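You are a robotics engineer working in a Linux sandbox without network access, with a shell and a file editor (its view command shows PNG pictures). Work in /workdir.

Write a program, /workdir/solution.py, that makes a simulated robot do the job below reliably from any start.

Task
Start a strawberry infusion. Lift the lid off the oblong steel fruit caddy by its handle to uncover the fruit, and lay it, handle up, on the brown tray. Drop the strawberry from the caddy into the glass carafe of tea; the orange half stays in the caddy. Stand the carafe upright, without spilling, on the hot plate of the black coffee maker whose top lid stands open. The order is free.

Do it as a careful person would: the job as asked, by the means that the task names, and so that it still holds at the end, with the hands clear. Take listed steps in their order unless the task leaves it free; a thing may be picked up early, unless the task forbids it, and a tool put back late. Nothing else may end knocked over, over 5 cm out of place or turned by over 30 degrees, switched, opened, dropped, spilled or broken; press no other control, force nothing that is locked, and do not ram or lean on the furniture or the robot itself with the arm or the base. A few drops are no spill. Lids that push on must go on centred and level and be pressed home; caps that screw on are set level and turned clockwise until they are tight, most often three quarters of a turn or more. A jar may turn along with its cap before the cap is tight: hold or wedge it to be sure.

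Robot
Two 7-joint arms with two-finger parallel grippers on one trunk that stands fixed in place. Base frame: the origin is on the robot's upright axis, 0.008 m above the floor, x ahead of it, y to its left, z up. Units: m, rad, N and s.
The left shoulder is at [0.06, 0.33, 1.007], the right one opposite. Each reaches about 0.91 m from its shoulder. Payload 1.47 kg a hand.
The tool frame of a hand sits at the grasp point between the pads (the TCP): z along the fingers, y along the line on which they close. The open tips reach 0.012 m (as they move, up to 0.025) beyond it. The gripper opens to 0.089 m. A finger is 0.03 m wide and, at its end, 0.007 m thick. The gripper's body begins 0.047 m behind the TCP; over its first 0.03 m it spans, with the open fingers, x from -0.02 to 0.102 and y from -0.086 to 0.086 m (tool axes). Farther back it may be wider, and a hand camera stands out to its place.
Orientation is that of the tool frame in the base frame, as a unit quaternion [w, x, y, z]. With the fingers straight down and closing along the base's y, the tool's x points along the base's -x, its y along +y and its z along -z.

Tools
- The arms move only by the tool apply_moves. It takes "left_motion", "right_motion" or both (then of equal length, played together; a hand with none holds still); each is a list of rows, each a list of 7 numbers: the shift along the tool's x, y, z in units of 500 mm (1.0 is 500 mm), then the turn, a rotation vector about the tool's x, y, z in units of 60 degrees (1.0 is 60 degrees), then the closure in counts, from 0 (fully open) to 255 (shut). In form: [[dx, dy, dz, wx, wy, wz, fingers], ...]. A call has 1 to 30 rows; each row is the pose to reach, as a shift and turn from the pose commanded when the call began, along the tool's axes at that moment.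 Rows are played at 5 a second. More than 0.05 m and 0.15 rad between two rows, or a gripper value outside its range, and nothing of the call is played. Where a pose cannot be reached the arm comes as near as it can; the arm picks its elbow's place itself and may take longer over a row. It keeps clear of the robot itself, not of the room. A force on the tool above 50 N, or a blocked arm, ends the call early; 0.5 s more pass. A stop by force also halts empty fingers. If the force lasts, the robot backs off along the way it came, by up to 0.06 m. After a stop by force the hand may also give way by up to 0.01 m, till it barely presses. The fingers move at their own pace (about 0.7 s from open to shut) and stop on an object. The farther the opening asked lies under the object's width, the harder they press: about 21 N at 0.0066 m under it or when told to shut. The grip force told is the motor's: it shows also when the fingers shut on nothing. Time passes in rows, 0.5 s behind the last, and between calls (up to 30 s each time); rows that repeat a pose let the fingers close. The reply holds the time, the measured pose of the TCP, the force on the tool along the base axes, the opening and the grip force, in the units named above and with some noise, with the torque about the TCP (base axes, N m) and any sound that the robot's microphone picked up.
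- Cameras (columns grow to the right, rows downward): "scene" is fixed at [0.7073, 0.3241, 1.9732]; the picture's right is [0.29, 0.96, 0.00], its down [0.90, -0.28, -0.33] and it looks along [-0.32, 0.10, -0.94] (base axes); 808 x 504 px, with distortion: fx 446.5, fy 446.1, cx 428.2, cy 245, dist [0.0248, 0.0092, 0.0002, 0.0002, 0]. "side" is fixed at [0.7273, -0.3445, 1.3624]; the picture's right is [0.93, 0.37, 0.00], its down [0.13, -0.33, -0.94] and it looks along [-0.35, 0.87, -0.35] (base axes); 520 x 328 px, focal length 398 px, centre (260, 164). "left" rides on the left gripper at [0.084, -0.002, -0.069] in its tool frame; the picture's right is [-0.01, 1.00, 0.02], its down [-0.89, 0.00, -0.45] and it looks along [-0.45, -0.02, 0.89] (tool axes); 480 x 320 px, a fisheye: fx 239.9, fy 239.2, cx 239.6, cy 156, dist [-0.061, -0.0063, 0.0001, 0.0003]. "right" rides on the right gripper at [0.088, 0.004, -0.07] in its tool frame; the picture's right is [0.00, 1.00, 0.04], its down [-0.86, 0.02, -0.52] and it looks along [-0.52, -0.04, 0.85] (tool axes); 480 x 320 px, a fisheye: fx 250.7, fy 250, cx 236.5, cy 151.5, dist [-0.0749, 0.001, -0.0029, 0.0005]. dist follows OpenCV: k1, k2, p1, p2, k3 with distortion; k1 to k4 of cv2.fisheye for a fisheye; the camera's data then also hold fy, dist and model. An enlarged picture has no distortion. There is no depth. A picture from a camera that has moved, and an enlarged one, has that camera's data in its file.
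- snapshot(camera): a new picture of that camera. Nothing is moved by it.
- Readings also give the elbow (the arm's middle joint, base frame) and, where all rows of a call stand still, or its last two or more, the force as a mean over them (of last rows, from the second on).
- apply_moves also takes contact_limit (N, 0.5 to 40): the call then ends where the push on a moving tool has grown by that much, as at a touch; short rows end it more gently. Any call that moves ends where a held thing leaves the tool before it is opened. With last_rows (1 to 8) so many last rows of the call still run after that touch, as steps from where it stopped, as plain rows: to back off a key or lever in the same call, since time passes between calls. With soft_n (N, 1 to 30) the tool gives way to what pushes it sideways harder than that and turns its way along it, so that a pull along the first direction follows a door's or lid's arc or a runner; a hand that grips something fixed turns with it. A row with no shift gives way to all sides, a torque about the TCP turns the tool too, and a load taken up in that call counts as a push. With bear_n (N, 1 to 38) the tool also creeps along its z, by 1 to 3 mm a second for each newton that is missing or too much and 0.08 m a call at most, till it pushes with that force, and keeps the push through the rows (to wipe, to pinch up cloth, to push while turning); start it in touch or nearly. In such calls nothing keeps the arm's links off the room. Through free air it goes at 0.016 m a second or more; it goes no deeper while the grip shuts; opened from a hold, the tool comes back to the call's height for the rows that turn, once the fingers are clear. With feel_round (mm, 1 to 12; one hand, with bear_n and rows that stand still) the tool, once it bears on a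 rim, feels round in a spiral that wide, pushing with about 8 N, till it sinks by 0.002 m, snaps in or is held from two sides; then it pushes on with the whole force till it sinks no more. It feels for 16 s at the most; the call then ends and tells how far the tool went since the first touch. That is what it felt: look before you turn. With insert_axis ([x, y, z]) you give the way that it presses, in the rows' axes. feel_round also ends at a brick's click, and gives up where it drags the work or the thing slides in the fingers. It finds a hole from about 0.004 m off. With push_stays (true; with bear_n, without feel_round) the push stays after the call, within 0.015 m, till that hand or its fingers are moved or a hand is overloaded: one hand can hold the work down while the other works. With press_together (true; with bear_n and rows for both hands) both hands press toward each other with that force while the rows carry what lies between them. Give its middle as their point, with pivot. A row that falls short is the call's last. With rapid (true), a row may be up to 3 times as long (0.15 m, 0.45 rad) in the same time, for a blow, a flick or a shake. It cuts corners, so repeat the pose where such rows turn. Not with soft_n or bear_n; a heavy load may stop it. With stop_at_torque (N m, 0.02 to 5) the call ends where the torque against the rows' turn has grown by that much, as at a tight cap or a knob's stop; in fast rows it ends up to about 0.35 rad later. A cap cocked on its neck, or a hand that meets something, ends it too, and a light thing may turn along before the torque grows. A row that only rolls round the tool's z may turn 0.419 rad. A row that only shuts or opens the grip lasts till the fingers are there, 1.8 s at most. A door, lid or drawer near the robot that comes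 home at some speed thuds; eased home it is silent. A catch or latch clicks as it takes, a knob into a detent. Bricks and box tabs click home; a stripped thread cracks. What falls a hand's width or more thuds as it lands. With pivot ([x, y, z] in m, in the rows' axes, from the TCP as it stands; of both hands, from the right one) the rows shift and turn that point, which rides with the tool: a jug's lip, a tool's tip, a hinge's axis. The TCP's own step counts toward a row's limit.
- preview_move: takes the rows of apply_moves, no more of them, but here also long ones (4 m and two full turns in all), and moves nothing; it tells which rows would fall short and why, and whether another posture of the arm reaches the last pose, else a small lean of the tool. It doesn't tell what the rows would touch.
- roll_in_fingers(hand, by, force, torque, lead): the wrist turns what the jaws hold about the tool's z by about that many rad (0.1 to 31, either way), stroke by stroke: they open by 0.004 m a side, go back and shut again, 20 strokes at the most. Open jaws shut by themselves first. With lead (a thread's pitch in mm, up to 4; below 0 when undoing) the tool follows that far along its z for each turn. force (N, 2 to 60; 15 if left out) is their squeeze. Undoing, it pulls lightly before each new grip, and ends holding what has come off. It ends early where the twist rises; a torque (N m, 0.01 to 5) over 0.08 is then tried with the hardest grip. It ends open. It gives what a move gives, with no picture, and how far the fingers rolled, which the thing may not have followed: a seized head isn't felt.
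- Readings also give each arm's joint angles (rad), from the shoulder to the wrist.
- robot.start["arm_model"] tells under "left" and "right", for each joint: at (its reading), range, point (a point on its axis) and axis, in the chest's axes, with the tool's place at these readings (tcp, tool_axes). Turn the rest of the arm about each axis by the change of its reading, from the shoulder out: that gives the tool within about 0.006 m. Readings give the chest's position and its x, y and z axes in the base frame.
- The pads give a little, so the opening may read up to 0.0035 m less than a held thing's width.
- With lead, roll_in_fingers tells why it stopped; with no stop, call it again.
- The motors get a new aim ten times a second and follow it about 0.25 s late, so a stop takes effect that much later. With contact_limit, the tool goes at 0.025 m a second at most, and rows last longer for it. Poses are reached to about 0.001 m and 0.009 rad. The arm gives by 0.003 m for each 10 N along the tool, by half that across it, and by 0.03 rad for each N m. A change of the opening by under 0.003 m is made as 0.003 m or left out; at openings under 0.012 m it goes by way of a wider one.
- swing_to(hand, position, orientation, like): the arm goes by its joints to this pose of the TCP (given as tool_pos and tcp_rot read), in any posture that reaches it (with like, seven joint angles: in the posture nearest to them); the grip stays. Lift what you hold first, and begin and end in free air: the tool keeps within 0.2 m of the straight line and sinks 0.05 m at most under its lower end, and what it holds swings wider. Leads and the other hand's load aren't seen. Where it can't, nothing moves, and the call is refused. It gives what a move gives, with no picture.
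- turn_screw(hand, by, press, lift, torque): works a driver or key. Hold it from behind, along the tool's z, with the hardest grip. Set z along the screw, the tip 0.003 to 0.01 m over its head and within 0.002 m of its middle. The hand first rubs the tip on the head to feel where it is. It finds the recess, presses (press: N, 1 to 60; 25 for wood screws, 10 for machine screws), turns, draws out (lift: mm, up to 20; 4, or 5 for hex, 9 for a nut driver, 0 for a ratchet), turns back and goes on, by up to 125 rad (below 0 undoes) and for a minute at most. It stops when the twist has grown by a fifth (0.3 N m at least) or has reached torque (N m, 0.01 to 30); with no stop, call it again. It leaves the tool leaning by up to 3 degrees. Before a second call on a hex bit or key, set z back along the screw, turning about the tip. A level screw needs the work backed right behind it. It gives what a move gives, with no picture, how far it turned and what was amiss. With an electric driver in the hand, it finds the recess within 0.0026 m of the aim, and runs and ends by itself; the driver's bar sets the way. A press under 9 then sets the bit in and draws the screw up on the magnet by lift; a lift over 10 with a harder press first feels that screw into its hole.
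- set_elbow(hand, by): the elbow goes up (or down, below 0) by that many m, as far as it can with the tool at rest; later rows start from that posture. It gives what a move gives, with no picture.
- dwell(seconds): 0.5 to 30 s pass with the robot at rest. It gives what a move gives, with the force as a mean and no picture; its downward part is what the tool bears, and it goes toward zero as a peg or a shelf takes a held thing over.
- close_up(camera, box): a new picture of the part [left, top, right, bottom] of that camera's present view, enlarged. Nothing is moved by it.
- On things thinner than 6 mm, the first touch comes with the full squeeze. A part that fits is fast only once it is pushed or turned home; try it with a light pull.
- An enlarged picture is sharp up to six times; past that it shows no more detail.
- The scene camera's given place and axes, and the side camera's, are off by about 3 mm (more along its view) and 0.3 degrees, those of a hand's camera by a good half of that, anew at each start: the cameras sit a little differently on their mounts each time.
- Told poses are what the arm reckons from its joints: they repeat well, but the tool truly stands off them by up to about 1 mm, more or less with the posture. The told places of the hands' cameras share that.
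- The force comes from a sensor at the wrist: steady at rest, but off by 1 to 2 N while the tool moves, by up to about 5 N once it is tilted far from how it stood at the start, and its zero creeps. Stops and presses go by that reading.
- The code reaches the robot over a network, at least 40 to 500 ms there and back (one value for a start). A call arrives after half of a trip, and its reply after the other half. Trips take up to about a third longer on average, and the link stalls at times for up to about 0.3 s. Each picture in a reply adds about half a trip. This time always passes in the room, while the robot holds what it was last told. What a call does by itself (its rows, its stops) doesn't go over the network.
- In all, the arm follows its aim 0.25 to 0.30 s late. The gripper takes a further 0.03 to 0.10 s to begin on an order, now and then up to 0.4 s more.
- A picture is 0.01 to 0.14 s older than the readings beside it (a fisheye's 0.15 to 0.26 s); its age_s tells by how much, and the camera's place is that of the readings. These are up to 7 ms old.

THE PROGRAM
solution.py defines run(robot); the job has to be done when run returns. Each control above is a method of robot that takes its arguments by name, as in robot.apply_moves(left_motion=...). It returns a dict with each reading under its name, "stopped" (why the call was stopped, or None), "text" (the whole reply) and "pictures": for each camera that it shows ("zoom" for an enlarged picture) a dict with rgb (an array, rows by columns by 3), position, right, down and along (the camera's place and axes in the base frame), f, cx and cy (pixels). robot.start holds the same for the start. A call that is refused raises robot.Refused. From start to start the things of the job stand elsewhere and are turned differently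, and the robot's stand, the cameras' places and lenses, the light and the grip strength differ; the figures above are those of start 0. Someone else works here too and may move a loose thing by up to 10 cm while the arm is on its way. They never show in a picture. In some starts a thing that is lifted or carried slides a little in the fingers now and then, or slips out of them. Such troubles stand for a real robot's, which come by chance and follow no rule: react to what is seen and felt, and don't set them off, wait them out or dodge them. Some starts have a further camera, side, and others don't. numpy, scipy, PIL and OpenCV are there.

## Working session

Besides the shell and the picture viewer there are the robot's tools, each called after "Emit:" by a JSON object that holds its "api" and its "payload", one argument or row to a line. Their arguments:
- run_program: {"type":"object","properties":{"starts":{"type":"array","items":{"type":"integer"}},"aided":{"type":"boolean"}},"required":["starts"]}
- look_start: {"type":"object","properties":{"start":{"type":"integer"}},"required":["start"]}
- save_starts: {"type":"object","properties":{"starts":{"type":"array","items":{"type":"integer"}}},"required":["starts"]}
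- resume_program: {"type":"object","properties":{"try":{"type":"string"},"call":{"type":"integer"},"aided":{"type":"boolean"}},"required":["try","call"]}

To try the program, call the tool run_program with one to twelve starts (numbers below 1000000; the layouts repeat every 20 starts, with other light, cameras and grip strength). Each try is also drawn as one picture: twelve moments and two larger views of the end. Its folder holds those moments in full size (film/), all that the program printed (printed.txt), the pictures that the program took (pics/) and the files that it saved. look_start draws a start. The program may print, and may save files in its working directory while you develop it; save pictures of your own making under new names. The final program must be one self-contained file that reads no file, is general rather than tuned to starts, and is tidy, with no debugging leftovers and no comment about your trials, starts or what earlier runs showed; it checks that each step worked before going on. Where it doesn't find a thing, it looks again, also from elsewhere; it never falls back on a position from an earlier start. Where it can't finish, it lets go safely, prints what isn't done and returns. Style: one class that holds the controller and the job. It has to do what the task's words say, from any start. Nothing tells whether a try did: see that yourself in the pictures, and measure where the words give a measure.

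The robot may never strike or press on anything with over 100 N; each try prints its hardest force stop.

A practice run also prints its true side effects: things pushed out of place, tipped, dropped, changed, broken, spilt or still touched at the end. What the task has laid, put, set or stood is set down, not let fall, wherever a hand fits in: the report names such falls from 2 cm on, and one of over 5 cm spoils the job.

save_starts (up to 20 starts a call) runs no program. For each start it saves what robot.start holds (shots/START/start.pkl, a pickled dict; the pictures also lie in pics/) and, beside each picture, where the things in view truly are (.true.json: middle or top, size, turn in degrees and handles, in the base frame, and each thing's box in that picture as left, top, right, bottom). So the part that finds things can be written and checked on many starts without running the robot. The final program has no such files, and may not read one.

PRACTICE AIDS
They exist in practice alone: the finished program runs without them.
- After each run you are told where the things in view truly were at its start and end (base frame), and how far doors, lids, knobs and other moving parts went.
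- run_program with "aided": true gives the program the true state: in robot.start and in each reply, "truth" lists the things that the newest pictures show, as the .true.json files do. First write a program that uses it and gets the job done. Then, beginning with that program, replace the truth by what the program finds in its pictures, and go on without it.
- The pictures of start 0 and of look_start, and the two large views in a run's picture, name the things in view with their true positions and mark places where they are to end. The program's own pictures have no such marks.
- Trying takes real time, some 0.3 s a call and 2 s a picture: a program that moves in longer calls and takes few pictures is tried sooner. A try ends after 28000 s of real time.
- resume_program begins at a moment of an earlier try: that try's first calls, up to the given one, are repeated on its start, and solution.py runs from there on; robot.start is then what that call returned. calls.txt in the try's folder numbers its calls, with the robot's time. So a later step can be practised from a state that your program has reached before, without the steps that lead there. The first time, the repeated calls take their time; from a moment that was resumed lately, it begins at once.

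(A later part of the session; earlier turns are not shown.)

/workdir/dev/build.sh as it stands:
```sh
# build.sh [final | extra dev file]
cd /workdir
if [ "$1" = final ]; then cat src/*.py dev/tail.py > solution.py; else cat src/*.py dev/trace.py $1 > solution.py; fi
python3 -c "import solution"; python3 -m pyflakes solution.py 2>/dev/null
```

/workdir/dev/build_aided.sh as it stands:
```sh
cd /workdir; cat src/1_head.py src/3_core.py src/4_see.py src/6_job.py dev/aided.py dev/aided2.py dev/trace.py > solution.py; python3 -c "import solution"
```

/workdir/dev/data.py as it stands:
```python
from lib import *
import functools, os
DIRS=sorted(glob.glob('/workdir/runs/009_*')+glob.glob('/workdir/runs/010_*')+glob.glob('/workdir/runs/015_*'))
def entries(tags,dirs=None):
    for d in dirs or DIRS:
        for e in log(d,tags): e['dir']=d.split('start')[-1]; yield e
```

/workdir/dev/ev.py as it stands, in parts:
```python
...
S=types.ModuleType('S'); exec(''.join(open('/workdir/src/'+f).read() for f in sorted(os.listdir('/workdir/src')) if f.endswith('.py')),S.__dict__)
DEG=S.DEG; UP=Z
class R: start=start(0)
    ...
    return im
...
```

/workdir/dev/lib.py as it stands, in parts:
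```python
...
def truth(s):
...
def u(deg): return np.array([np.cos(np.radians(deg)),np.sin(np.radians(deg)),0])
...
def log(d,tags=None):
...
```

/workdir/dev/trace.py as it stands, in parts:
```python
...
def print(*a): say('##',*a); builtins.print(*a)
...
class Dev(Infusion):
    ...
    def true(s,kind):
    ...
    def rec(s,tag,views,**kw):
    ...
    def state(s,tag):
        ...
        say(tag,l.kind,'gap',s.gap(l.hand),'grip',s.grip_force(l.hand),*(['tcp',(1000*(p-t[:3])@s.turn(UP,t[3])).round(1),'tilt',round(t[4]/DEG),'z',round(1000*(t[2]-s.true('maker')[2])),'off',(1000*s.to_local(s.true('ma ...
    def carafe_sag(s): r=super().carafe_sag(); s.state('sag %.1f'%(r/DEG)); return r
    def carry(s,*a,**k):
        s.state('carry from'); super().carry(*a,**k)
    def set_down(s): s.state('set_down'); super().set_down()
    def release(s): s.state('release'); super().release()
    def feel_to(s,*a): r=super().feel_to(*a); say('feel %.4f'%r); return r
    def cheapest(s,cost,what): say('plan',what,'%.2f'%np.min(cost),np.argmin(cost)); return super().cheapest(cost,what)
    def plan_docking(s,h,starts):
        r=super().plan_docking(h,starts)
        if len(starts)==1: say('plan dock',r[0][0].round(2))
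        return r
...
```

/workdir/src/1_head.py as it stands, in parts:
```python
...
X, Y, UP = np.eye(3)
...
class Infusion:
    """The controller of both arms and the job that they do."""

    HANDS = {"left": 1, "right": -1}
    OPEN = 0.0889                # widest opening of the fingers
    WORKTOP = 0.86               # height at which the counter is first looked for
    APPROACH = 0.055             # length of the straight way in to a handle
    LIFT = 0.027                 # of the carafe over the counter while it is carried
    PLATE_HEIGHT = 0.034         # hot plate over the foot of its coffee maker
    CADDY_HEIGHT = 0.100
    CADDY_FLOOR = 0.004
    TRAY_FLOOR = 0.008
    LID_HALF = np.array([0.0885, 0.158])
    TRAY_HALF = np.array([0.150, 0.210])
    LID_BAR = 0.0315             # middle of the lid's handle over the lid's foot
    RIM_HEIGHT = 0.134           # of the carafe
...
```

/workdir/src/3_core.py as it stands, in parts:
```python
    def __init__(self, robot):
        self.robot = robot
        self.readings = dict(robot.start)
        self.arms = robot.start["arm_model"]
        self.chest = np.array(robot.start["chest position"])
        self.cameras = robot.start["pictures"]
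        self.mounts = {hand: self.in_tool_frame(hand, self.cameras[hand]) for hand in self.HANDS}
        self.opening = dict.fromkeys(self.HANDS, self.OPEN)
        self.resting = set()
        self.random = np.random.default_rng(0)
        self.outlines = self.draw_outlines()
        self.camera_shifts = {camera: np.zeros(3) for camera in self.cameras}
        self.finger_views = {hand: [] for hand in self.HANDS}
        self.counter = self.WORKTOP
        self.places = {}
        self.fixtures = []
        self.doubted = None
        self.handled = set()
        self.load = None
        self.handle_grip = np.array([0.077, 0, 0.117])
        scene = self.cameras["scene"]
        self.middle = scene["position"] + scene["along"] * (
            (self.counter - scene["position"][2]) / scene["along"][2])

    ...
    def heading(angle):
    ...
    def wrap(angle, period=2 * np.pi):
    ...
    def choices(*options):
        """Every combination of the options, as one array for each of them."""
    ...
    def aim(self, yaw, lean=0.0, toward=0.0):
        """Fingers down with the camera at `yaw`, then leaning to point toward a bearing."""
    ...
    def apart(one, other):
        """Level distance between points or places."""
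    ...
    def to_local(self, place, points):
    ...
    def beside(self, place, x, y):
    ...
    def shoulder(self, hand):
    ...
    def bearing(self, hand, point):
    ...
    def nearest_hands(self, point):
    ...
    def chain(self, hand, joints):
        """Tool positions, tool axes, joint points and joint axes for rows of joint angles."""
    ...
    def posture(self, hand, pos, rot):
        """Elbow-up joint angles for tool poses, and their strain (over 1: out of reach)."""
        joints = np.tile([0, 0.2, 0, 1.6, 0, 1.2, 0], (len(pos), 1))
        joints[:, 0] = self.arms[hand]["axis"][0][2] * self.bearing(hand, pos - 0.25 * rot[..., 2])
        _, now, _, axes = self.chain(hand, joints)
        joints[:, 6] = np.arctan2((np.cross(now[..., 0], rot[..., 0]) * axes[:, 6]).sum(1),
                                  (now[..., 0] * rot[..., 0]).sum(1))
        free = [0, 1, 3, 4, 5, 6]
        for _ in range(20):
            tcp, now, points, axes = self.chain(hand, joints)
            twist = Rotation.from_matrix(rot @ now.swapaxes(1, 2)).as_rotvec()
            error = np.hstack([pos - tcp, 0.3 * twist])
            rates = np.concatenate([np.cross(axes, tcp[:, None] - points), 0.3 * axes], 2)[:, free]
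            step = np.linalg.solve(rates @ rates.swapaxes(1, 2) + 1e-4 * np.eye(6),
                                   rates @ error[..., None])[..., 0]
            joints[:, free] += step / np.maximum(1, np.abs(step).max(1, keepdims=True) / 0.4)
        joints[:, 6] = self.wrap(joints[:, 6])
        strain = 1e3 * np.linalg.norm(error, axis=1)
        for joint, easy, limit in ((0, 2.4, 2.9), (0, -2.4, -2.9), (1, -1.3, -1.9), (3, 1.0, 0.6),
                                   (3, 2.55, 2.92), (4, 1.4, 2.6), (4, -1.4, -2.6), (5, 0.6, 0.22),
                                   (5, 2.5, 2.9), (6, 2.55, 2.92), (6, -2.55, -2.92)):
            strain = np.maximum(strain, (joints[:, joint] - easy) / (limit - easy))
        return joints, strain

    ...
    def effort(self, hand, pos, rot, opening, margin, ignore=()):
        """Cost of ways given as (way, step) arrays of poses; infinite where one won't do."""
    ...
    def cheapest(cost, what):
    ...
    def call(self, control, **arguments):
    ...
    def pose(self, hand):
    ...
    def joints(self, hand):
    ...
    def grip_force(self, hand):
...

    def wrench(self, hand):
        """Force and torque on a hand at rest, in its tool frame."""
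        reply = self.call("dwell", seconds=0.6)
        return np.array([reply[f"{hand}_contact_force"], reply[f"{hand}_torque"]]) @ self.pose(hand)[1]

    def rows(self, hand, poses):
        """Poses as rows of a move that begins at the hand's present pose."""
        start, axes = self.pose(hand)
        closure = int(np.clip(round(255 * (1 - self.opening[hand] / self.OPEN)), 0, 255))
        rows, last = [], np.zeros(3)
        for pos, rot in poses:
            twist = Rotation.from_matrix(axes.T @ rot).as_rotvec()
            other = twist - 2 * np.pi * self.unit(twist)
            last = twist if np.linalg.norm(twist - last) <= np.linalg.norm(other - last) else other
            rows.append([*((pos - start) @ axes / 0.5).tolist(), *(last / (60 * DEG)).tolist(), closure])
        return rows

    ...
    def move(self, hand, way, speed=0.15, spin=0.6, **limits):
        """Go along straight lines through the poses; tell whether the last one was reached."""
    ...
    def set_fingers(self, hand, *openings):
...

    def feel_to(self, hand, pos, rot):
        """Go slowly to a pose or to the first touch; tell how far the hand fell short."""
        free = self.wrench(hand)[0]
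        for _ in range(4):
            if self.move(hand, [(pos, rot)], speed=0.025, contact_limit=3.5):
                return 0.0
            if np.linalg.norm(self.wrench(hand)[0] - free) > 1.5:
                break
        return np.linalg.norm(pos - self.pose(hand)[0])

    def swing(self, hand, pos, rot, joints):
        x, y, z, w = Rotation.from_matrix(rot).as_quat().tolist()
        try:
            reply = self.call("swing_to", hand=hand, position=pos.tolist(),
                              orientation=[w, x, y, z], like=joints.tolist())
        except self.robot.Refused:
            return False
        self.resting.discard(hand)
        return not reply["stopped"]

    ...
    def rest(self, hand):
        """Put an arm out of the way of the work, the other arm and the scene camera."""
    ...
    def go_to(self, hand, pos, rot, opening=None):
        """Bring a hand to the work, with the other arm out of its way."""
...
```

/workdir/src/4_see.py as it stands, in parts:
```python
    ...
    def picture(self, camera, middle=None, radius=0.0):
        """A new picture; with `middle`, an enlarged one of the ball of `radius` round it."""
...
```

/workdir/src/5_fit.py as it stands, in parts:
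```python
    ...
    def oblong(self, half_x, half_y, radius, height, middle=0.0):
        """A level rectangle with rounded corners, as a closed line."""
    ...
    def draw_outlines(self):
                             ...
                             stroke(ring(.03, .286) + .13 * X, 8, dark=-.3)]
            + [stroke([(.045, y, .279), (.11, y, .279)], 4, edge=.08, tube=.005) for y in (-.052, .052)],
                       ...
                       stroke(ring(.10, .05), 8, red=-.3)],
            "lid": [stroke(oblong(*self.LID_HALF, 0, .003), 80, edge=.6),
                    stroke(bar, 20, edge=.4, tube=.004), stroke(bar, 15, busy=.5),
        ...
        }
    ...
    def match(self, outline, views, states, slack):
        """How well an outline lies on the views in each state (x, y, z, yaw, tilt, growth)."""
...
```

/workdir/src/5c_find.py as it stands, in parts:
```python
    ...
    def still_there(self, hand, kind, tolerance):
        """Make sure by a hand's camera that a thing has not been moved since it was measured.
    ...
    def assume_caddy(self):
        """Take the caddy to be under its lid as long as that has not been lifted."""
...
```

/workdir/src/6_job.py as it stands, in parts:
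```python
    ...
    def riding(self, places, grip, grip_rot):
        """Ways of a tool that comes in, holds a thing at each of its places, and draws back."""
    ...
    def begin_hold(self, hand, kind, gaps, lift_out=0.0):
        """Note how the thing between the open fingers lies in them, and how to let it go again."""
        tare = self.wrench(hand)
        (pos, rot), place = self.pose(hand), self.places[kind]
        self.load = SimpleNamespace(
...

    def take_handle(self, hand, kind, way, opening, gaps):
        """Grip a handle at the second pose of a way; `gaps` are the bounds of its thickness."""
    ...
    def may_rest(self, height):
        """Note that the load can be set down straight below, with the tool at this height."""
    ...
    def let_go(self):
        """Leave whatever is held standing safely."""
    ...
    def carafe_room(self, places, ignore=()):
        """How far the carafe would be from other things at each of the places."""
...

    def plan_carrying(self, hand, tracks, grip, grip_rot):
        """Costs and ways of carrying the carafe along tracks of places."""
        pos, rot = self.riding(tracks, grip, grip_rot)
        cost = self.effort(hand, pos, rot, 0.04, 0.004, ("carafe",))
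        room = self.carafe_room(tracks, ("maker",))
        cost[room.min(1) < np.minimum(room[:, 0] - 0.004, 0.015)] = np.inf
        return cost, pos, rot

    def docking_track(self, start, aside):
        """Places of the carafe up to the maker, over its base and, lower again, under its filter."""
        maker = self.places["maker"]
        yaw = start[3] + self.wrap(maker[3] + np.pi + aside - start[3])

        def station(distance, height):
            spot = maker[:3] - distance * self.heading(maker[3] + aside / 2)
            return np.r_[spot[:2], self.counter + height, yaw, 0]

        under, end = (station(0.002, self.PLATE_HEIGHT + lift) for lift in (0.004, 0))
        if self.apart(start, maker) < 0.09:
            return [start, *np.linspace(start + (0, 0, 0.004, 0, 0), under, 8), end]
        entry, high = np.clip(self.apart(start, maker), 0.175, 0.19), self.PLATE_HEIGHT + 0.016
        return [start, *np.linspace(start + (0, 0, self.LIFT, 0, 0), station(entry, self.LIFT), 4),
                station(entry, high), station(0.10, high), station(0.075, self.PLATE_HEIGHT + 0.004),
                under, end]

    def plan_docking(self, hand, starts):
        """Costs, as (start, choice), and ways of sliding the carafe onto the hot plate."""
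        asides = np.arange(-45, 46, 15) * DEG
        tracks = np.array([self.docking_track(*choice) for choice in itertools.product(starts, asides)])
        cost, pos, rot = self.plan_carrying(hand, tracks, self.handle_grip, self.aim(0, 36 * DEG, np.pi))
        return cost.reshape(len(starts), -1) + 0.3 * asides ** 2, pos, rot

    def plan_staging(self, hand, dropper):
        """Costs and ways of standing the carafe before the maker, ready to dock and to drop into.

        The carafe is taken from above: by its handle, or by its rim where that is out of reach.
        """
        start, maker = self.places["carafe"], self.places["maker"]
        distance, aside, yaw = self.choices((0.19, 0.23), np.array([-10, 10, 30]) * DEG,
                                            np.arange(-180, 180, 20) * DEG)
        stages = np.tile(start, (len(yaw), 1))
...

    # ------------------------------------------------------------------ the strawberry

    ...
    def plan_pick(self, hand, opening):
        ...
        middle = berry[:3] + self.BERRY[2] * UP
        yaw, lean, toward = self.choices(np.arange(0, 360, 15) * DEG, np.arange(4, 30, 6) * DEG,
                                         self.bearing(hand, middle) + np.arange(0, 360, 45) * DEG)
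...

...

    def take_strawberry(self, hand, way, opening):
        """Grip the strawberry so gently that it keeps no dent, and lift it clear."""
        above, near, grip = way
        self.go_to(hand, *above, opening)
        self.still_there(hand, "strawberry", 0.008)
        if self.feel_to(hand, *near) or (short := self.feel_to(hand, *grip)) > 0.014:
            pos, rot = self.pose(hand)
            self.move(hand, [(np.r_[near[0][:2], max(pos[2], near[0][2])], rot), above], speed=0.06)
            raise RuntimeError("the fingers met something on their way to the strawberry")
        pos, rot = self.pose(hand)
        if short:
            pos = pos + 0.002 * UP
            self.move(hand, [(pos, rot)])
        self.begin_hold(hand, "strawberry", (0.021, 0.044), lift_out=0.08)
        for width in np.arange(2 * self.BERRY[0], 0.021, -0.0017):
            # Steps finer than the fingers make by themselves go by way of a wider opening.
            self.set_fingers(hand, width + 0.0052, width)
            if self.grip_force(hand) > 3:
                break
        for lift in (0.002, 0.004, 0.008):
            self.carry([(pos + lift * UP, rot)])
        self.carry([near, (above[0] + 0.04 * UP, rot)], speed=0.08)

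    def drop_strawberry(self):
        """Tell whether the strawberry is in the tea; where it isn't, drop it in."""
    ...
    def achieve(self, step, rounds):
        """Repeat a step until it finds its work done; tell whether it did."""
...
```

```bash
cd /workdir && for s in 31 27; do awk '/^fit strawberry near/{p=1} /^release strawberry/{print; exit} p' runs/017_start$s/trace.txt | grep -v "^wrench" | sed 's/ q \[.*//; s/ off .*//; s/apply //' | cut -c1-110; echo; done
```

```text
fit strawberry near [ 0.601 -0.07   0.874 -0.271  0.   ] score 0.86 err [ 2.4 -1.3  2.5  2.4]
  .143.8 r 21 [ 0.596 -0.08   0.936] F [0.0, 0.4, 0.4] gap 0.0477 0.0
feel 0.0000
  .149.6 r 7 [ 0.598 -0.075  0.907] F [0.2, 0.4, 0.3] gap 0.0477 0.0
feel 0.0000
  .154.5 r 2 [ 0.598 -0.075  0.907] F [0.1, 0.5, 0.2] gap 0.0388 0.1
  .155.7 r 2 [ 0.598 -0.075  0.907] F [0.1, 0.4, 0.3] gap 0.0369 0.1
  .157.1 r 2 [ 0.598 -0.075  0.907] F [0.1, 0.5, 0.1] gap 0.0359 0.2
  .158.3 r 2 [ 0.598 -0.075  0.907] F [0.1, 0.5, 0.5] gap 0.034 0.5
  .159.5 r 2 [ 0.598 -0.075  0.908] F [0.1, 0.4, 2.2] gap 0.0329 1.6
  .160.9 r 2 [ 0.598 -0.075  0.909] F [0.8, 1.0, 4.1] gap 0.0304 21.9
carry from strawberry gap 0.0304 grip 21.9 tcp [ 3.3 -8.1 39.1] tilt 7 z 2
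  .161.7 r 1 [ 0.597 -0.075  0.907] F [-0.2, 0.7, 1.8] gap 0.0308 1.7
  STOP stopped in row 1 (right hand): the held thing left the tool; the commanded 
  .162.5 r 1 [ 0.597 -0.075  0.909] F [0.1, 0.2, 0.2] gap 0.0304 0.0
  .163.8 r 1 [ 0.598 -0.075  0.911] F [0.0, 0.0, 2.7] gap 0.0283 4.3
carry from strawberry gap 0.0283 grip 4.3 tcp [ 3.6 -8.5 38.6] tilt 3 z 4
  .164.6 r 1 [ 0.597 -0.075  0.911] F [0.9, 1.1, 2.6] gap 0.0279 4.6
carry from strawberry gap 0.0279 grip 4.6 tcp [ 3.2 -9.  38.6] tilt 3 z 4
  .165.6 r 1 [ 0.597 -0.075  0.914] F [0.0, 0.2, -0.2] gap 0.0279 3.7
carry from strawberry gap 0.0279 grip 3.7 tcp [ 3.  -8.5 41. ] tilt 6 z 5
  .168.4 r 11 [ 0.597 -0.08   1.077] F [0.3, 0.3, -0.1] gap 0.0279 3.6
carry from strawberry gap 0.0279 grip 3.6 tcp [ 3.2 -8.6 41.5] tilt 6 z 167
  .171.9 r 14 [0.583 0.242 1.091] F [-0.1, 0.6, 0.1] gap 0.0279 3.5
fit carafe near [0.588 0.246 0.87  0.386 0.   ] score 0.65 err [-1.9 -0.5  2.5 -0.9]
carry from strawberry gap 0.0279 grip 3.5 tcp [ -4.7 -14.1  45.1] tilt 27 z 178
  .176.2 r 11 [0.583 0.242 1.04 ] F [-0.1, 0.3, 0.4] gap 0.0279 3.9
release strawberry gap 0.0279 grip 3.9 tcp [ -5.4 -14.3  45. ] tilt 27 z 127

fit strawberry near [ 0.609 -0.049  0.866 -0.156  0.   ] score 0.89 err [ 2.3 -1.2  2.3  0.1]
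  .163.1 r 20 [ 0.604 -0.058  0.928] F [0.1, 0.1, -0.4] gap 0.0486 0.1
feel 0.0000
  .169.1 r 6 [ 0.607 -0.053  0.899] F [-0.3, 0.0, 0.1] gap 0.0486 0.1
feel 0.0000
  .174.6 r 2 [ 0.607 -0.053  0.899] F [-0.5, 0.3, 0.0] gap 0.0387 0.1
  .176.1 r 2 [ 0.607 -0.053  0.899] F [-0.3, 0.1, 0.0] gap 0.0378 0.0
  .177.5 r 2 [ 0.607 -0.053  0.899] F [-0.3, 0.2, 0.1] gap 0.0352 0.0
  .178.8 r 2 [ 0.607 -0.053  0.899] F [-0.3, 0.3, 0.0] gap 0.0336 0.0
  .180.2 r 2 [ 0.607 -0.053  0.899] F [-0.5, 0.4, -0.3] gap 0.0326 0.8
  .181.6 r 2 [ 0.607 -0.053  0.899] F [-0.2, 0.1, 0.6] gap 0.0317 4.4
carry from strawberry gap 0.0317 grip 4.4 tcp [ 2.3 -8.1 35.4] tilt 0 z 4
  .182.6 r 1 [ 0.607 -0.053  0.9  ] F [-0.5, 0.0, -0.2] gap 0.0317 3.5
carry from strawberry gap 0.0317 grip 3.5 tcp [ 2.2 -9.3 35.4] tilt 1 z 5
  .183.5 r 1 [ 0.606 -0.052  0.903] F [-0.3, 0.3, -0.1] gap 0.0317 3.9
carry from strawberry gap 0.0317 grip 3.9 tcp [ 2.  -9.1 36. ] tilt 1 z 7
  .184.5 r 1 [ 0.608 -0.054  0.907] F [-0.2, -0.2, -0.3] gap 0.0317 3.7
carry from strawberry gap 0.0317 grip 3.7 tcp [ 2.2 -8.3 36. ] tilt 1 z 11
  .187.5 r 11 [ 0.604 -0.06   1.068] F [-0.6, 0.0, -0.9] gap 0.0317 3.5
carry from strawberry gap 0.0317 grip 3.5 tcp [ 2.  -8.4 36.1] tilt 1 z 172
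  .190.4 r 11 [0.688 0.167 1.079] F [-0.8, 0.5, 0.4] gap 0.0317 4.0
fit carafe near [0.692 0.174 0.862 2.648 0.   ] score 0.80 err [-2.6  6.7  2.3 -3.3]
carry from strawberry gap 0.0317 grip 4.0 tcp [ -6.9 -17.6  40.9] tilt 48 z 178
  .193.9 r 11 [0.688 0.167 1.056] F [0.2, 0.8, 0.3] gap 0.0294 0.0
  STOP stopped in row 5 (right hand): the held thing left the tool; the commanded 
  NOTE heard thud
  .194.8 r 1 [0.688 0.167 1.056] F [-0.3, 0.7, 0.1] gap 0.0269 0.0
  .196.3 r 1 [0.688 0.167 1.056] F [-0.4, 0.7, 0.4] gap 0.0237 0.0
  .197.9 r 1 [0.688 0.167 1.056] F [-0.3, 0.6, 0.2] gap 0.0208 0.0
release strawberry gap 0.0208 grip 0.0 tcp [-25.2  13.4 199.3] tilt 27 z -3
```

```bash
cd /workdir && python3 - <<'EOF'
import re,glob,numpy as np
for d in sorted(glob.glob('runs/01[67]_*')):
    out=[];t=0;last=None
    for l in open(d+'/trace.txt'):
        m=re.match(r'  \.([\d.]+) ',l)
        if m: t=float(m[1])
        m=re.match(r'(carry from|sag \S+|set_down|release) (\w+) gap (\S+) grip (\S+) tcp \[(.*?)\] tilt (\d+)',l)
        if not m: continue
        p=np.array(m[5].split(),float)
        if last is None: out.append('|%s%d:'%(m[2][0],float(m[4]))); last=(t,p); done=False
        elif m[1]=='release': last=None
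        elif t>last[0]+1.2 and not done:
            s=np.linalg.norm(p-last[1]); out.append('%.0fs/%.0f%s'%(t-last[0],s,'(g%.1f)'%(1000*float(m[3])) if s>15 else '')); last=(t,p)
        if m[1]=='set_down': done=True
    print(d[-2:],' '.join(out))
EOF
grep -B2 "^sag" runs/017_start44/trace.txt | grep -v "^  \.\|^--" | cut -c1-110 | head -12; grep -m3 -i "slip\|left the tool" runs/017_start27/calls.txt | cut -c1-400; ls runs/017_start27
```

```text
33 |l20: 2s/2 6s/1 |s4: 2s/1 4s/0 3s/2 |c20: 2s/2 5s/1 |c21: 2s/5 3s/2 3s/1 10s/1
34 |l27: 2s/1 6s/1 |s17: 3s/1 2s/0 3s/1 4s/6 |c27: 2s/1 7s/1 |c28: 2s/2 3s/2 3s/1 10s/6
27 |l28: 2s/1 6s/6 |s4: 2s/1 4s/1 3s/14 |c27: 3s/2 7s/39(g13.4) 6s/4 9s/7 |c27: 2s/2 6s/33(g13.4) |c27: 2s/1 5s/1 6s/1 14s/1
31 |l27: 2s/2 6s/7 |s21: 3s/1 2s/2 3s/1 4s/10 |c28: 2s/1 12s/4 |c28: 2s/1 6s/34(g13.7) |c28: 2s/0 5s/1 5s/1 13s/1
38 |l21: 3s/1 7s/1 |s5: 2s/0 4s/1 3s/10 |c22: 2s/7 10s/14 |c22: 2s/1 6s/33(g14.0) 6s/19(g13.6) |c21: 2s/33(g13.6) 7s/1 6s/1 10s/36(g13.6) |c21: 2s/17(g13.6) 6s/1 6s/51(g13.6) |c22: 2s/15(g13.6) |c21: 2s/27(g14.0) |c22: 2s/21(g13.6) 7s/2 6s/2 10s/55(g13.6) |c22: 2s/16(g13.6) 7s/4 |c21: 2s/30(g14.0)
40 |l27: 2s/2 6s/1 |s5: 2s/1 4s/1 4s/6 |c27: 2s/1 8s/1 6s/1 13s/2
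42 |l28: 2s/2 6s/1 |s5: 2s/1 4s/1 3s/21(g32.5) |c27: 2s/1 8s/1 |c27: 2s/0 5s/1 6s/1 13s/1
44 |l27: 2s/2 6s/1 |s4: 2s/1 4s/1 5s/6 |c27: 2s/2 10s/1 |c27: 2s/2 5s/2 |c28: 2s/1 5s/1 5s/1 13s/1
45 |l28: 2s/1 6s/5 |s4: 1s/0 2s/0 3s/1 5s/3 |c27: 2s/0 7s/2 6s/1 14s/1
46 |l27: 3s/2 6s/1 |s3: 2s/1 4s/1 5s/4 |c27: 2s/1 8s/35(g13.6) |c27: 2s/1 5s/1 6s/1 13s/6
wrench [ 0.344 -0.105  5.697 -0.025  0.3    0.   ] [ 0.343 -0.105  5.597 -0.015  0.3    0.   ]
sag 5.1 carafe gap 0.0132 grip 28.0 tcp [ 71.3  -1.1 118. ] tilt 1 z 25 off [-275.  128.]
wrench [ 2.606 -0.276  4.537 -0.039  0.407  0.004] [ 2.606 -0.276  4.537 -0.053  0.411  0.002]
sag 8.1 carafe gap 0.0136 grip 27.9 tcp [ 76.9   1.  119.7] tilt 0 z 25 off [-226.   43.]
wrench [ 2.915 -0.515  4.557 -0.079  0.354 -0.017] [ 2.945 -0.422  4.535 -0.06   0.351 -0.006]
sag 15.1 carafe gap 0.0136 grip 27.9 tcp [ 76.    0.9 120.9] tilt 0 z 25 off [-189.   28.]
wrench [ 2.482 -0.221  4.496 -0.037  0.429 -0.007] [ 2.436 -0.091  4.53  -0.01   0.44  -0.014]
sag 1.4 carafe gap 0.0136 grip 27.2 tcp [ 78.3   1.2 119. ] tilt 0 z 26 off [-189.   28.]
wrench [ 2.301 -0.101  4.511 -0.021  0.447  0.001] [ 2.255 -0.157  4.668 -0.029  0.47  -0.006]
sag -1.6 carafe gap 0.0136 grip 27.6 tcp [ 78.4  -0.1 119.3] tilt 0 z 27 off [-188.   28.]
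wrench [ 2.396  0.23   4.808  0.022  0.439 -0.017] [ 2.32   0.265  4.863  0.031  0.448 -0.011]
sag 3.0 carafe gap 0.0136 grip 27.9 tcp [ 77.8   0.7 118.4] tilt 0 z 50 off [-189.   28.]
calls.txt
film
film.png
log.pkl
pics
printed.txt
solution.py
trace.txt
```

```bash
cd /workdir/dev && python3 - <<'EOF'
from ev import *
a=d.arms['left']
for k in ('at','range'): print(k,np.round(a[k],2).tolist())
q=np.array([[0,0.2,0,1.6,0,0,0],[0,0.2,0,1.6,0,1.2,0],[0,0.2,0,1.6,1,1.2,0]],float); p,R,P,A=d.chain('left',q)
print((P[0]-d.shoulder('left')).round(3).tolist(),A[0].round(2).tolist()); print((p-d.shoulder('left')).round(3).tolist(),R[...,2].round(2).tolist(),d.shoulder('left'))
for s in range(20):
    T=truth(s); m=np.r_[true(T,'maker'),0]; c=true(T,'carafe'); print(s,d.to_local(m,d.shoulder('left'))[:2].round(2),d.to_local(m,c[:3])[:2].round(2),round(d.wrap(c[3]-m[3]-np.pi)/DEG),end=' | ')
EOF
```

```text
at [1.11, -0.71, -0.31, 1.52, -0.27, 2.29, -2.46]
range [[-3.05, 3.05], [-2.02, 2.06], [-3.05, 3.05], [-0.05, 3.16], [-3.05, 3.05], [-1.66, 3.11], [-3.05, 3.05]]
[[0.0, 0.0, 0.0], [0.0, 0.0, 0.0], [0.058, -0.0, 0.287], [0.11, -0.0, 0.277], [0.461, -0.0, 0.274], [0.461, -0.0, 0.274], [0.573, -0.0, 0.326]] [[0.0, 0.0, -1.0], [0.0, 1.0, 0.0], [-0.2, -0.0, -0.98], [0.0, 1.0, -0.0], [-0.97, 0.0, 0.23], [0.0, 1.0, -0.0], [-0.97, 0.0, 0.23]]
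[[0.719, -0.0, 0.292], [0.571, -0.0, 0.041], [0.592, -0.171, 0.131]] [[0.97, -0.0, -0.23], [0.14, -0.0, -0.99], [0.24, -0.78, -0.57]] [0.06  0.33  1.007]
0 [-0.59 -0.14] [-0.28  0.02] -98 | 1 [-0.85 -0.06] [-0.22  0.06] 71 | 2 [-0.83 -0.07] [-0.21 -0.1 ] -103 | 3 [-0.87 -0.05] [-0.31  0.08] 165 | 4 [-0.78 -0.04] [-0.27  0.13] -176 | 5 [-0.61 -0.17] [-0.29  0.06] -42 | 6 [-0.57 -0.18] [-0.33  0.14] 121 | 7 [-0.84 -0.02] [-0.19 -0.06] -15 | 8 [-0.84 -0.04] [-0.23 -0.05] -66 | 9 [-0.63 -0.16] [-0.24  0.03] -153 | 10 [-0.73 -0.3 ] [-0.21  0.03] 98 | 11 [-0.82 -0.05] [-0.29 -0.02] -145 | 12 [-0.85 -0.05] [-0.19 -0.13] -53 | 13 [-0.82 -0.13] [-0.23 -0.11] -113 | 14 [-0.58 -0.19] [-0.28  0.  ] -154 | 15 [-0.86 -0.04] [-0.26 -0.05] -94 | 16 [-0.59 -0.16] [-0.29  0.11] -16 | 17 [-0.56 -0.3 ] [-0.23 -0.11] -142 | 18 [-0.84 -0.03] [-0.22 -0.11] -160 | 19 [-0.61 -0.18] [-0.29  0.1 ] 0 | 
```

```bash
cd /workdir && cp -r src /workdir/dev/src_017 && python3 - <<'EOF'
def sub(p,a,b):
    s=open(p).read(); assert a in s,(p,a); open(p,'w').write(s.replace(a,b))
p='src/3_core.py'
sub(p,'''        joints = np.tile([0, 0.2, 0, 1.6, 0, 1.2, 0], (len(pos), 1))
        joints[:, 0] = self.arms[hand]["axis"][0][2] * self.bearing(hand, pos - 0.25 * rot[..., 2])
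        _, now, _, axes = self.chain(hand, joints)
        joints[:, 6] = np.arctan2((np.cross(now[..., 0], rot[..., 0]) * axes[:, 6]).sum(1),
                                  (now[..., 0] * rot[..., 0]).sum(1))
''','''        joints = np.tile([0, 0.2, 0, 1.0, 0, 1.2, 0], (len(pos), 1))
        joints[:, 0] = self.arms[hand]["axis"][0][2] * self.bearing(hand, pos - 0.25 * rot[..., 2])
        joints[:, 3] -= 0.6 * rot[:, 2, 2]
        for joint, tool_axis in ((4, 2), (6, 0)):
            _, now, _, axes = self.chain(hand, joints)
            have, want = (np.cross(axes[:, joint], frame[..., tool_axis]) for frame in (now, rot))
            joints[:, joint] = np.arctan2((np.cross(have, want) * axes[:, joint]).sum(1), (have * want).sum(1))
''')
sub(p,"(4, 1.4, 2.6), (4, -1.4, -2.6)","(4, 1.6, 2.9), (4, -1.6, -2.9)")
EOF
cd dev && python3 - <<'EOF'
from ev import *
X,Y=S.X,S.Y
def setup(s):
    T=truth(s); P={k:np.r_[true(T,k),0] for k in('maker','carafe','tray','lid')}; m=P['maker']; d.counter=m[2]
    P['caddy']=P.pop('lid')-[0,0,.1,0,0]; d.places=P; d.fixtures=[('shut maker',d.beside(m,-.045,.225))]; return m
def hook(side,b): 
    z=side*Y*np.cos(b)-UP*np.sin(b); return np.array([.0705,0,.121])-.008*z,np.c_[X,np.cross(z,X),z]
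A=np.arange(-120,121,15)
print(A)
for s in (0,6,17,10,4,3,12):
    m=setup(s)
    for side in (1,-1):
        tr=np.array([d.docking_track(np.r_[m[:3]-.19*d.heading(m[3]),m[3]+np.pi+a*DEG,0],0) for a in A]); tr[...,3]=(m[3]+np.pi+A*DEG)[:,None]
        c,pos,rot=d.plan_carrying('left',tr,*hook(side,0)); b=c.argmin(); q,_=d.posture('left',pos[b],rot[b])
        print(s,side,' '.join('%d:%.1f'%x for x in zip(A,c) if np.isfinite(x[1])),q[1].round(1),q[-2].round(1))
EOF
```

```text
[-120 -105  -90  -75  -60  -45  -30  -15    0   15   30   45   60   75   90  105  120]
0 1 15:0.3 30:0.2 45:0.3 60:1.1 [-1.8  0.2  0.   2.4  1.1  1.8  2.1] [-1.4  0.4  0.   1.9  1.4  1.7  2.3]
0 -1 -120:1.1 -105:0.5 [-1.7  0.   0.   2.6  1.9  1.4 -1.1] [-1.3  0.3  0.   2.1  2.1  1.1 -1. ]
6 1 15:0.3 30:0.2 45:0.2 60:0.7 [-1.9  0.2  0.   2.3  1.1  1.9  2.1] [-1.5  0.5  0.   1.9  1.4  1.8  2.4]
6 -1 -120:1.1 -105:0.4 -90:0.8 [-1.8  0.1  0.   2.5  1.8  1.5 -1. ] [-1.4  0.3  0.   2.1  2.1  1.2 -0.9]
17 1 30:0.2 45:0.2 60:0.2 75:0.4 [-2.   0.3  0.   2.2  1.1  1.9  2.2] [-1.6  0.5  0.   1.9  1.5  1.7  2.4]
17 -1 -120:1.0 -105:0.3 -90:0.4 -75:0.7 [-1.9  0.3  0.   2.2  1.6  1.5 -0.9] [-1.5  0.5  0.   1.8  1.9  1.3 -0.8]
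10 1 45:0.3 60:0.3 75:0.4 90:0.8 [-0.9  0.5  0.   1.9  1.4  1.7  2.3] [-0.6  0.9  0.   1.3  1.6  1.5  2.6]
10 -1 -105:0.3 -90:0.4 -75:0.9 [-0.9  0.5  0.   1.9  1.9  1.3 -0.9] [-0.6  0.9  0.   1.1  1.9  1.  -0.6]
4 1 15:0.9 30:0.3 45:0.3 60:0.5 75:1.0 105:0.8 [-0.4  0.4  0.   2.1  1.6  1.6  2.2] [-0.3  0.8  0.   1.4  1.7  1.4  2.5]
4 -1 -120:1.1 -105:0.6 -90:1.1 -60:0.7 -45:0.3 [ 0.3  0.2  0.   2.4 -2.1  1.3 -2. ] [ 0.2  0.6  0.   1.7 -2.1  1.1 -2.3]
3 1 45:0.3 60:0.5 75:1.0 105:1.0 [-0.1  0.4  0.   2.   1.9  1.3  2.2] [0.  0.9 0.  1.1 1.8 1.1 2.6]
3 -1 -105:0.7 -90:1.1 -60:0.7 [ 0.2  0.3  0.   2.2 -2.5  1.  -1.9] [ 0.2  0.8  0.   1.2 -2.3  0.7 -2.3]
12 1 30:0.6 45:0.3 60:0.5 75:1.0 105:0.9 [-0.1  0.4  0.   2.1  1.9  1.3  2.2] [0.  0.9 0.  1.2 1.9 1.1 2.5]
12 -1 -105:0.7 -90:1.1 -60:0.7 -45:0.3 [ 0.4  0.3  0.   2.2 -2.1  1.2 -2.1] [ 0.3  0.8  0.   1.3 -2.   1.  -2.5]
```

```bash
cd /workdir && python3 - <<'EOF'
import re,glob,numpy as np,os
for d in sorted(glob.glob('runs/01[567]_*')):
    f=d+'/trace.txt' if os.path.exists(d+'/trace.txt') else d+'/printed.txt'
    out=[];on=False
    for l in open(f):
        if l.startswith(('fit strawberry near','down')): on=True
        if on and l.startswith(('release strawberry','berry low')): break
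        m=re.match(r'  \.[\d.]+ apply . (\d+) .*F \[.*, (\S+)\] gap (\S+) (\S+)',l)
        if on and m and (float(m[4])>0.35 or out): out.append('%s%.1f:%s%s'%('' if m[1]=='2' else '^',1000*float(m[3]),m[4],'(%s)'%m[2] if float(m[2])>1.4 else ''))
        if on and 'left the tool' in l: out.append('LEFT')
        if on and l.startswith('carry from') and not any('tcp' in o for o in out): out.append(re.search(r'tcp \[.*?\]',l)[0])
    print(d[5:8],d[-2:],' '.join(out[:9]))
EOF
python3 - <<'EOF'
import sys; sys.path.insert(0,'/workdir/dev')
from lib import *
for dr in sorted(glob.glob('/workdir/runs/01[67]_*')):
    e=log(dr,['strawberry near'])[0]; b=true(e['T'],'strawberry'); h=min(e['poses'],key=lambda h:np.linalg.norm(e['poses'][h][0]-b[:3])); R=e['poses'][h][1]; c=true(e['T'],'caddy'); A=np.array([u(np.degrees(c[3])),u(np.degrees(c[3])+90)])
    print(dr[-2:],h,'pitch %.0f side %.0f askew %.0f'%(np.degrees(np.arcsin(R[2,0])),np.degrees(np.arcsin(R[2,1])),np.degrees(np.arcsin(R[:,1]@u(np.degrees(b[3]))))),(1000*A@(b[:3]-c[:3])).round())
EOF
```

```text
015 32 33.1:0.4 32.4:2.0 31.6:4.0 ^31.6:4.1 ^31.6:4.4 ^31.6:4.4 ^31.6:4.1 ^31.6:4.1 ^31.6:4.4
015 33 31.2:1.5 LEFT 30.8:2.2 30.0:5.8 ^30.0:5.5 ^30.0:5.8 ^30.0:5.6 ^30.0:5.3 ^30.0:5.1
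015 34 LEFT 33.2:3.5 ^33.2:3.9 ^33.2:3.9 ^33.2:3.7 ^33.2:3.6 ^31.6:0.1 LEFT ^31.6:0.0
015 35 32.0:1.4 31.2:3.0(1.8) 30.4:5.8(1.7) ^30.4:5.9 ^30.4:6.5 ^30.4:5.5 ^30.4:5.4 ^30.4:5.8 ^30.4:5.9
015 36 32.0:3.2 LEFT ^32.0:2.6 ^32.0:2.7 ^32.0:3.2 ^32.0:2.7 ^32.0:2.1 ^32.0:2.2
015 37 32.8:1.5 31.9:3.0 31.5:5.8 ^31.5:5.8 ^31.5:5.6 ^31.5:5.4 ^31.5:5.6 ^31.5:5.6 ^31.5:6.1
015 39 32.8:1.1 31.7:3.5 ^31.7:4.0 ^31.7:4.1 ^31.7:4.4 ^31.7:3.9 ^31.7:4.3 ^31.7:3.9
015 41 31.9:1.3 31.2:3.8 ^31.2:4.6 ^31.2:4.1 ^31.2:4.1 ^31.2:4.2 ^31.2:4.1 ^30.8:3.3
015 43 33.3:1.3 32.8:2.2 32.5:4.9 ^32.5:4.9 ^32.5:4.5 ^32.5:4.5 ^32.5:4.6 ^32.5:4.6 ^32.5:4.7
015 49 32.1:2.1 31.2:4.4 ^31.2:4.9 ^31.2:3.7 ^31.2:4.2 ^31.2:4.3 ^31.2:4.3 ^31.2:4.6
016 33 LEFT 32.8:0.6 32.4:0.7 31.6:4.3 tcp [ 0.7 -3.6 31.6] ^31.6:3.6 ^31.6:3.5 ^31.6:4.1 ^31.6:4.1
016 34 34.0:1.1 31.6:17.3(2.5) tcp [ 0.3 -6.6 35.1] ^32.4:0.8 LEFT ^30.8:6.4 ^30.8:6.9 ^30.8:7.2 ^30.8:6.9
017 27 32.6:0.8 31.7:4.4 tcp [ 2.3 -8.1 35.4] ^31.7:3.5 ^31.7:3.9 ^31.7:3.7 ^31.7:3.5 ^31.7:4.0 ^29.4:0.0
017 31 34.0:0.5 32.9:1.6(2.2) 30.4:21.9(4.1) tcp [ 3.3 -8.1 39.1] ^30.8:1.7(1.8) LEFT ^30.4:0.0 ^28.3:4.3(2.7) ^27.9:4.6(2.6)
017 38 32.9:1.6 32.5:2.3 31.5:5.6 tcp [-2.8  0.3 33.7] ^31.5:6.0 ^31.5:5.9 ^31.5:5.9 ^31.5:5.9 ^31.5:6.1
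017 40 LEFT 30.8:1.1 30.0:2.5 29.7:5.2 tcp [-1.3 -5.  34.9] ^29.7:4.7 ^29.7:4.9 ^29.7:5.1 ^29.7:5.0
017 42 35.5:0.5 34.8:1.9 33.2:3.0 32.5:5.5 tcp [ 8.5 -2.6 34. ] ^32.5:5.5 ^32.5:5.0 ^32.5:5.6 ^32.5:5.6
017 44 32.3:0.5 31.2:2.6 30.8:4.1 tcp [-0.7 -5.5 34.4] ^30.8:4.1 ^30.8:4.3 ^30.8:4.0 ^30.8:4.2 ^30.8:4.5
017 45 33.6:0.5 32.9:1.5 31.8:4.1 tcp [ 1.8 -3.1 32. ] ^31.8:3.6 ^31.8:3.6 ^31.8:4.0 ^31.8:3.7 ^31.8:3.7
017 46 33.5:0.5 32.8:1.9 32.4:3.4 tcp [-1.5  0.2 31.2] ^32.4:3.8 ^32.4:3.3 ^32.4:3.1 ^32.4:4.2 ^32.0:2.6
33 left pitch 4 side 2 askew 43 [-11.  41.]
34 left pitch 9 side -4 askew 41 [ 8. 86.]
27 right pitch 8 side -7 askew 39 [-6. 79.]
31 right pitch 8 side -6 askew 48 [-7. 88.]
38 right pitch 8 side 6 askew 7 [-10.  48.]
40 left pitch 9 side -4 askew 18 [-21.  70.]
42 right pitch 9 side 3 askew 50 [-13.  83.]
44 left pitch 7 side -7 askew 16 [-20.  63.]
45 left pitch 4 side 1 askew 27 [-12.  41.]
46 left pitch 10 side -0 askew 1 [-13.  44.]
```

```bash
cd /workdir && python3 - <<'EOF'
def sub(p,a,b):
    s=open(p).read(); assert a in s,(p,a); open(p,'w').write(s.replace(a,b))
def cut(p,a,b,new):
    s=open(p).read(); i=s.index(a); j=s.index(b,i); open(p,'w').write(s[:i]+new+s[j:])
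sub('src/5_fit.py','.0098','.011')
sub('src/5_fit.py','oblong(*self.LID_HALF, 0, .003)','oblong(*self.LID_HALF, 0, .004)')
sub('src/1_head.py','LIFT = 0.027 ','LIFT = 0.015 ')
sub('src/1_head.py','    BERRY = ','    HANDLE_BAR = np.array([0.0705, 0, 0.121])    # middle of the level top of the carafe\'s handle\n    BERRY = ')
p='src/3_core.py'
sub(p,"        self.handle_grip = np.array([0.077, 0, 0.117])\n","")
cut(p,"    def wrench(","    def rows(",'''    def steady_force(self, hand):
        return np.array(self.call("dwell", seconds=0.6)[f"{hand}_contact_force"])

''')
cut(p,"    def feel_to(","    def swing(",'''    def feel_to(self, hand, pos, rot, speed=0.02):
        """Go slowly to a pose or to the first touch; tell how far the hand fell short."""
        free = self.steady_force(hand)
        for _ in range(4):
            if self.move(hand, [(pos, rot)], speed=speed, contact_limit=3.5):
                return 0.0
            if np.linalg.norm(self.steady_force(hand) - free) > 1.5:
                break
        return np.linalg.norm(pos - self.pose(hand)[0])

''')
p='src/6_job.py'
sub(p,"tare = self.wrench(hand)","tare = self.steady_force(hand)")
cut(p,"    def set_down(","    def release(",'''    def weight(self):
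        """How much of the load the hand bears."""
        return (self.load.tare - self.steady_force(self.load.hand))[2]

    def set_down(self):
        """Take the load back to where it can rest, and lower it until it is borne."""
        load = self.load
        self.move(load.hand, load.trail[::-1], speed=0.05)
        pos, rot = self.pose(load.hand)
        lowest = np.r_[pos[:2], load.height - (0 if load.kind == "strawberry" else 0.012)]
        for _ in range(4):
            if self.move(load.hand, [(lowest, rot)], speed=0.01, contact_limit=3.5) or self.weight() < 1:
                break

''')
cut(p,"    def plan_carrying(","    # ------------------------------------------------------------------ the strawberry",'''    def plan_carrying(self, hand, tracks, grip, grip_rot):
        """Costs and ways of carrying the carafe along tracks of places, each in its own grip."""
        pos, rot = self.riding(tracks, grip[:, None], grip_rot[:, None])
        cost = self.effort(hand, pos, rot, 0.03, 0.006, ("carafe",))
        room = self.carafe_room(tracks, ("maker",))
        cost[room.min(1) < np.minimum(room[:, 0] - 0.004, 0.015)] = np.inf
        return cost, pos, rot

    def docking_track(self, start, yaw):
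        """Places of the carafe up to the maker, over its base and, lower again, under its filter."""
        maker = self.places["maker"]

        def station(distance, height):
            return np.r_[self.beside(maker, -distance, 0)[:2], self.counter + height, yaw, 0]

        low, high = self.PLATE_HEIGHT + 0.004, self.PLATE_HEIGHT + 0.012
        end = station(0, self.PLATE_HEIGHT)
        if self.apart(start, maker) < 0.09:
            return [start, *np.linspace(start + (0, 0, 0.004, 0, 0), station(0, low), 8), end]
        entry = np.clip(self.apart(start, maker), 0.175, 0.19)
        return [start, *np.linspace(start + (0, 0, self.LIFT, 0, 0), station(entry, self.LIFT), 4),
                station(entry, high), station(0.10, high), station(0.075, low), station(0, low), end]

    def plan_docking(self, hand, starts, turns):
        """Costs, as (start, choice), and ways of taking the carafe onto the hot plate.

        The hand comes level from either side and hooks one finger through the handle.
        """
        which, turn, side = self.choices(range(len(starts)), turns, (-90 * DEG, 90 * DEG))
        tracks = np.array([self.docking_track(start, start[3] + by)
                           for start, by in zip(starts[which.astype(int)], turn)])
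        grip_rot = self.aim(0, 90 * DEG, side)
        cost, pos, rot = self.plan_carrying(hand, tracks, self.HANDLE_BAR - 0.006 * grip_rot[..., 2], grip_rot)
        return (cost + 0.2 * np.abs(turn)).reshape(len(starts), -1), pos, rot

    def plan_staging(self, hand, dropper):
        """Costs and ways of standing the carafe before the maker, ready to dock and to drop into.

        The carafe is taken from above: by its handle, or by its rim where that is out of reach.
        """
        start, maker = self.places["carafe"], self.places["maker"]
        distance, aside, yaw = self.choices((0.19, 0.23), np.array([-10, 10, 30]) * DEG,
                                            np.arange(-180, 180, 15) * DEG)
        stages = np.tile(start, (len(yaw), 1))
        stages[:, :2] = maker[:2] - distance[:, None] * self.heading(maker[3] + aside)[:, :2]
        stages[:, 3] += self.wrap(maker[3] + np.pi + yaw - start[3])
        docking = self.plan_docking(self.nearest_hands(maker)[0], stages, [0])[0].min(1)
        unturned = np.abs(self.wrap(yaw - yaw[docking.argmin()]))
        drawback = np.minimum(docking, 2 + unturned) + 100 * np.maximum(0.04 - self.carafe_room(stages), 0)
        drawback += 40 * np.maximum(self.apart(stages, self.shoulder(dropper)) - 0.78, 0)
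        which, around, side = self.choices(np.argsort(drawback)[:60], np.r_[0, 60:301:60] * DEG, (0, np.pi))
        which, by_rim = which.astype(int), around > 0
        tracks = np.linspace(start, stages[which], 6, axis=1)[:, [0, *range(6), 5]]
        tracks[:, 1:-1, 2] += self.LIFT
        grip = np.where(by_rim[:, None], 0.048 * self.heading(around) + 0.132 * UP, self.HANDLE_BAR - 0.006 * UP)
        cost, pos, rot = self.plan_carrying(hand, tracks, grip, self.aim(around + side + by_rim * 90 * DEG))
        return cost + drawback[which] + 2.5 * by_rim, pos, rot

    def move_carafe(self, hand, cost, pos, rot, what):
        """Grip and lift the carafe for the cheapest of some ways; give the rest of that way."""
        best = self.cheapest(cost, what)
        way = list(zip(pos[best], rot[best]))
        self.take_handle(hand, "carafe", way, 0.03, (0.004, 0.018))
        self.carry(way[2:3], speed=0.025)
        self.check_carafe()
        return way[3:-1]

    def check_carafe(self):
        """Make sure that the carafe hangs free in the hand, over the bare counter."""
        self.may_rest(self.load.height)
        if self.weight() < 3.8:
            raise RuntimeError("the carafe has sunk in the fingers")

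    def stage_carafe(self, hand, dropper):
        """Turn and shift the carafe on the counter."""
        way = self.move_carafe(hand, *self.plan_staging(hand, dropper), "to turn the carafe")
        self.carry(way[:-1], speed=0.07, spin=0.5)
        self.may_rest(way[-1][0][2])
        self.let_go()

    def stand_carafe(self):
        """Tell whether the carafe stands on the hot plate; where it doesn't, take it a step on."""
        self.locate_carafe()
        carafe, maker = self.places["carafe"], self.places["maker"]
        if self.apart(carafe, maker) < 0.013:
            return True
        hand = self.nearest_hands(maker)[0]
        (cost,), pos, rot = self.plan_docking(hand, carafe[None], np.arange(-60, 61, 10) * DEG)
        if not cost.min() < (np.inf if "carafe" in self.handled else 0.9):
            self.stage_carafe(hand, hand)
            return False
        way = self.move_carafe(hand, cost, pos, rot, "to the hot plate")
        for leg, speed in ((way[:3], 0.05), (way[3:4], 0.03)):
            self.carry(leg, speed=speed, spin=0.4)
            self.check_carafe()
        self.carry(way[4:-1], slack=0.04, speed=0.025, contact_limit=8)
        self.may_rest(way[-1][0][2])
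        self.let_go()
        return False

''')
cut(p,"    def take_strawberry(","    def drop_strawberry(",'''    def take_strawberry(self, hand, way, opening):
        """Grip the strawberry just over what it lies on, too gently to dent it, and lift it clear."""
        above, near, (grip, rot) = way
        self.go_to(hand, *above, opening)
        self.still_there(hand, "strawberry", 0.008)
        if self.feel_to(hand, *near) or self.feel_to(hand, grip + 0.014 * rot[:, 2], rot, 0.008) > 0.024:
            height = max(self.pose(hand)[0][2], near[0][2])
            self.move(hand, [(np.r_[near[0][:2], height], rot), above], speed=0.06)
            raise RuntimeError("the fingers met something on their way to the strawberry")
        grip = self.pose(hand)[0] + 0.003 * UP
        self.move(hand, [(grip + 0.001 * UP, rot)])
        self.move(hand, [(grip, rot)])
        self.begin_hold(hand, "strawberry", (0.021, 0.044), lift_out=0.08)
        width = 2 * self.BERRY[0]
        while self.grip_force(hand) < 3 and width > 0.021:
            # Steps finer than the fingers make by themselves go by way of a wider opening.
            self.set_fingers(hand, width + 0.0052, width)
            width -= 0.0008 if self.grip_force(hand) > 0.35 else 0.0014
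        for lift in (0.002, 0.004, 0.008):
            self.carry([(grip + lift * UP, rot)])
        self.carry([near, (above[0] + 0.04 * UP, rot)], speed=0.08)

''')
sub(p,"np.arange(4, 30, 6) * DEG","np.array([0, 5, 10, 16, 22, 28]) * DEG")
p='dev/trace.py'
sub(p,"    def carafe_sag(s): r=super().carafe_sag(); s.state('sag %.1f'%(r/DEG)); return r","    def weight(s): r=super().weight(); s.state('sag %.1f'%r); return r")
sub(p,"def plan_docking(s,h,starts):\n        r=super().plan_docking(h,starts)","def plan_docking(s,h,starts,turns):\n        r=super().plan_docking(h,starts,turns)")
sub(p,"r[0][0].round(2))","r[0].min().round(2),r[0].argmin())")
EOF
cat > dev/x2.py <<'EOF'
class Dev(Dev):
    def locate_carafe(s): s.call('dwell',seconds=.5); s.places['carafe']=s.true('carafe')*[1,1,1,1,0]
    def check_carafe(s):
        super().check_carafe(); h=s.load.hand; p,R=s.pose(h)
        if abs(R[2,2])<.5 and p[2]>s.load.height+.035:
            s.rec('hook',[s.picture(h),s.picture('scene',p,.2)])
            for i in range(5):
                s.carry([(p+.06*s.heading(s.places['maker'][3]+2),s.turn(UP,-.3)@R),(p,R)],speed=.07,spin=.5); super().check_carafe()
    def run(s):
        for h in s.HANDS: s.rest(h)
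        s.picture('scene')
        for k in ('maker','lid','tray','carafe'): s.places[k]=s.true(k)
        m=s.places['maker']; s.counter=m[2]; s.assume_caddy(); s.fixtures=[('shut maker',s.beside(m,-.045,.225))]
        print(s.achieve(s.stand_carafe,5))
EOF
sh dev/build.sh dev/x2.py
```

```text
(no output)
```

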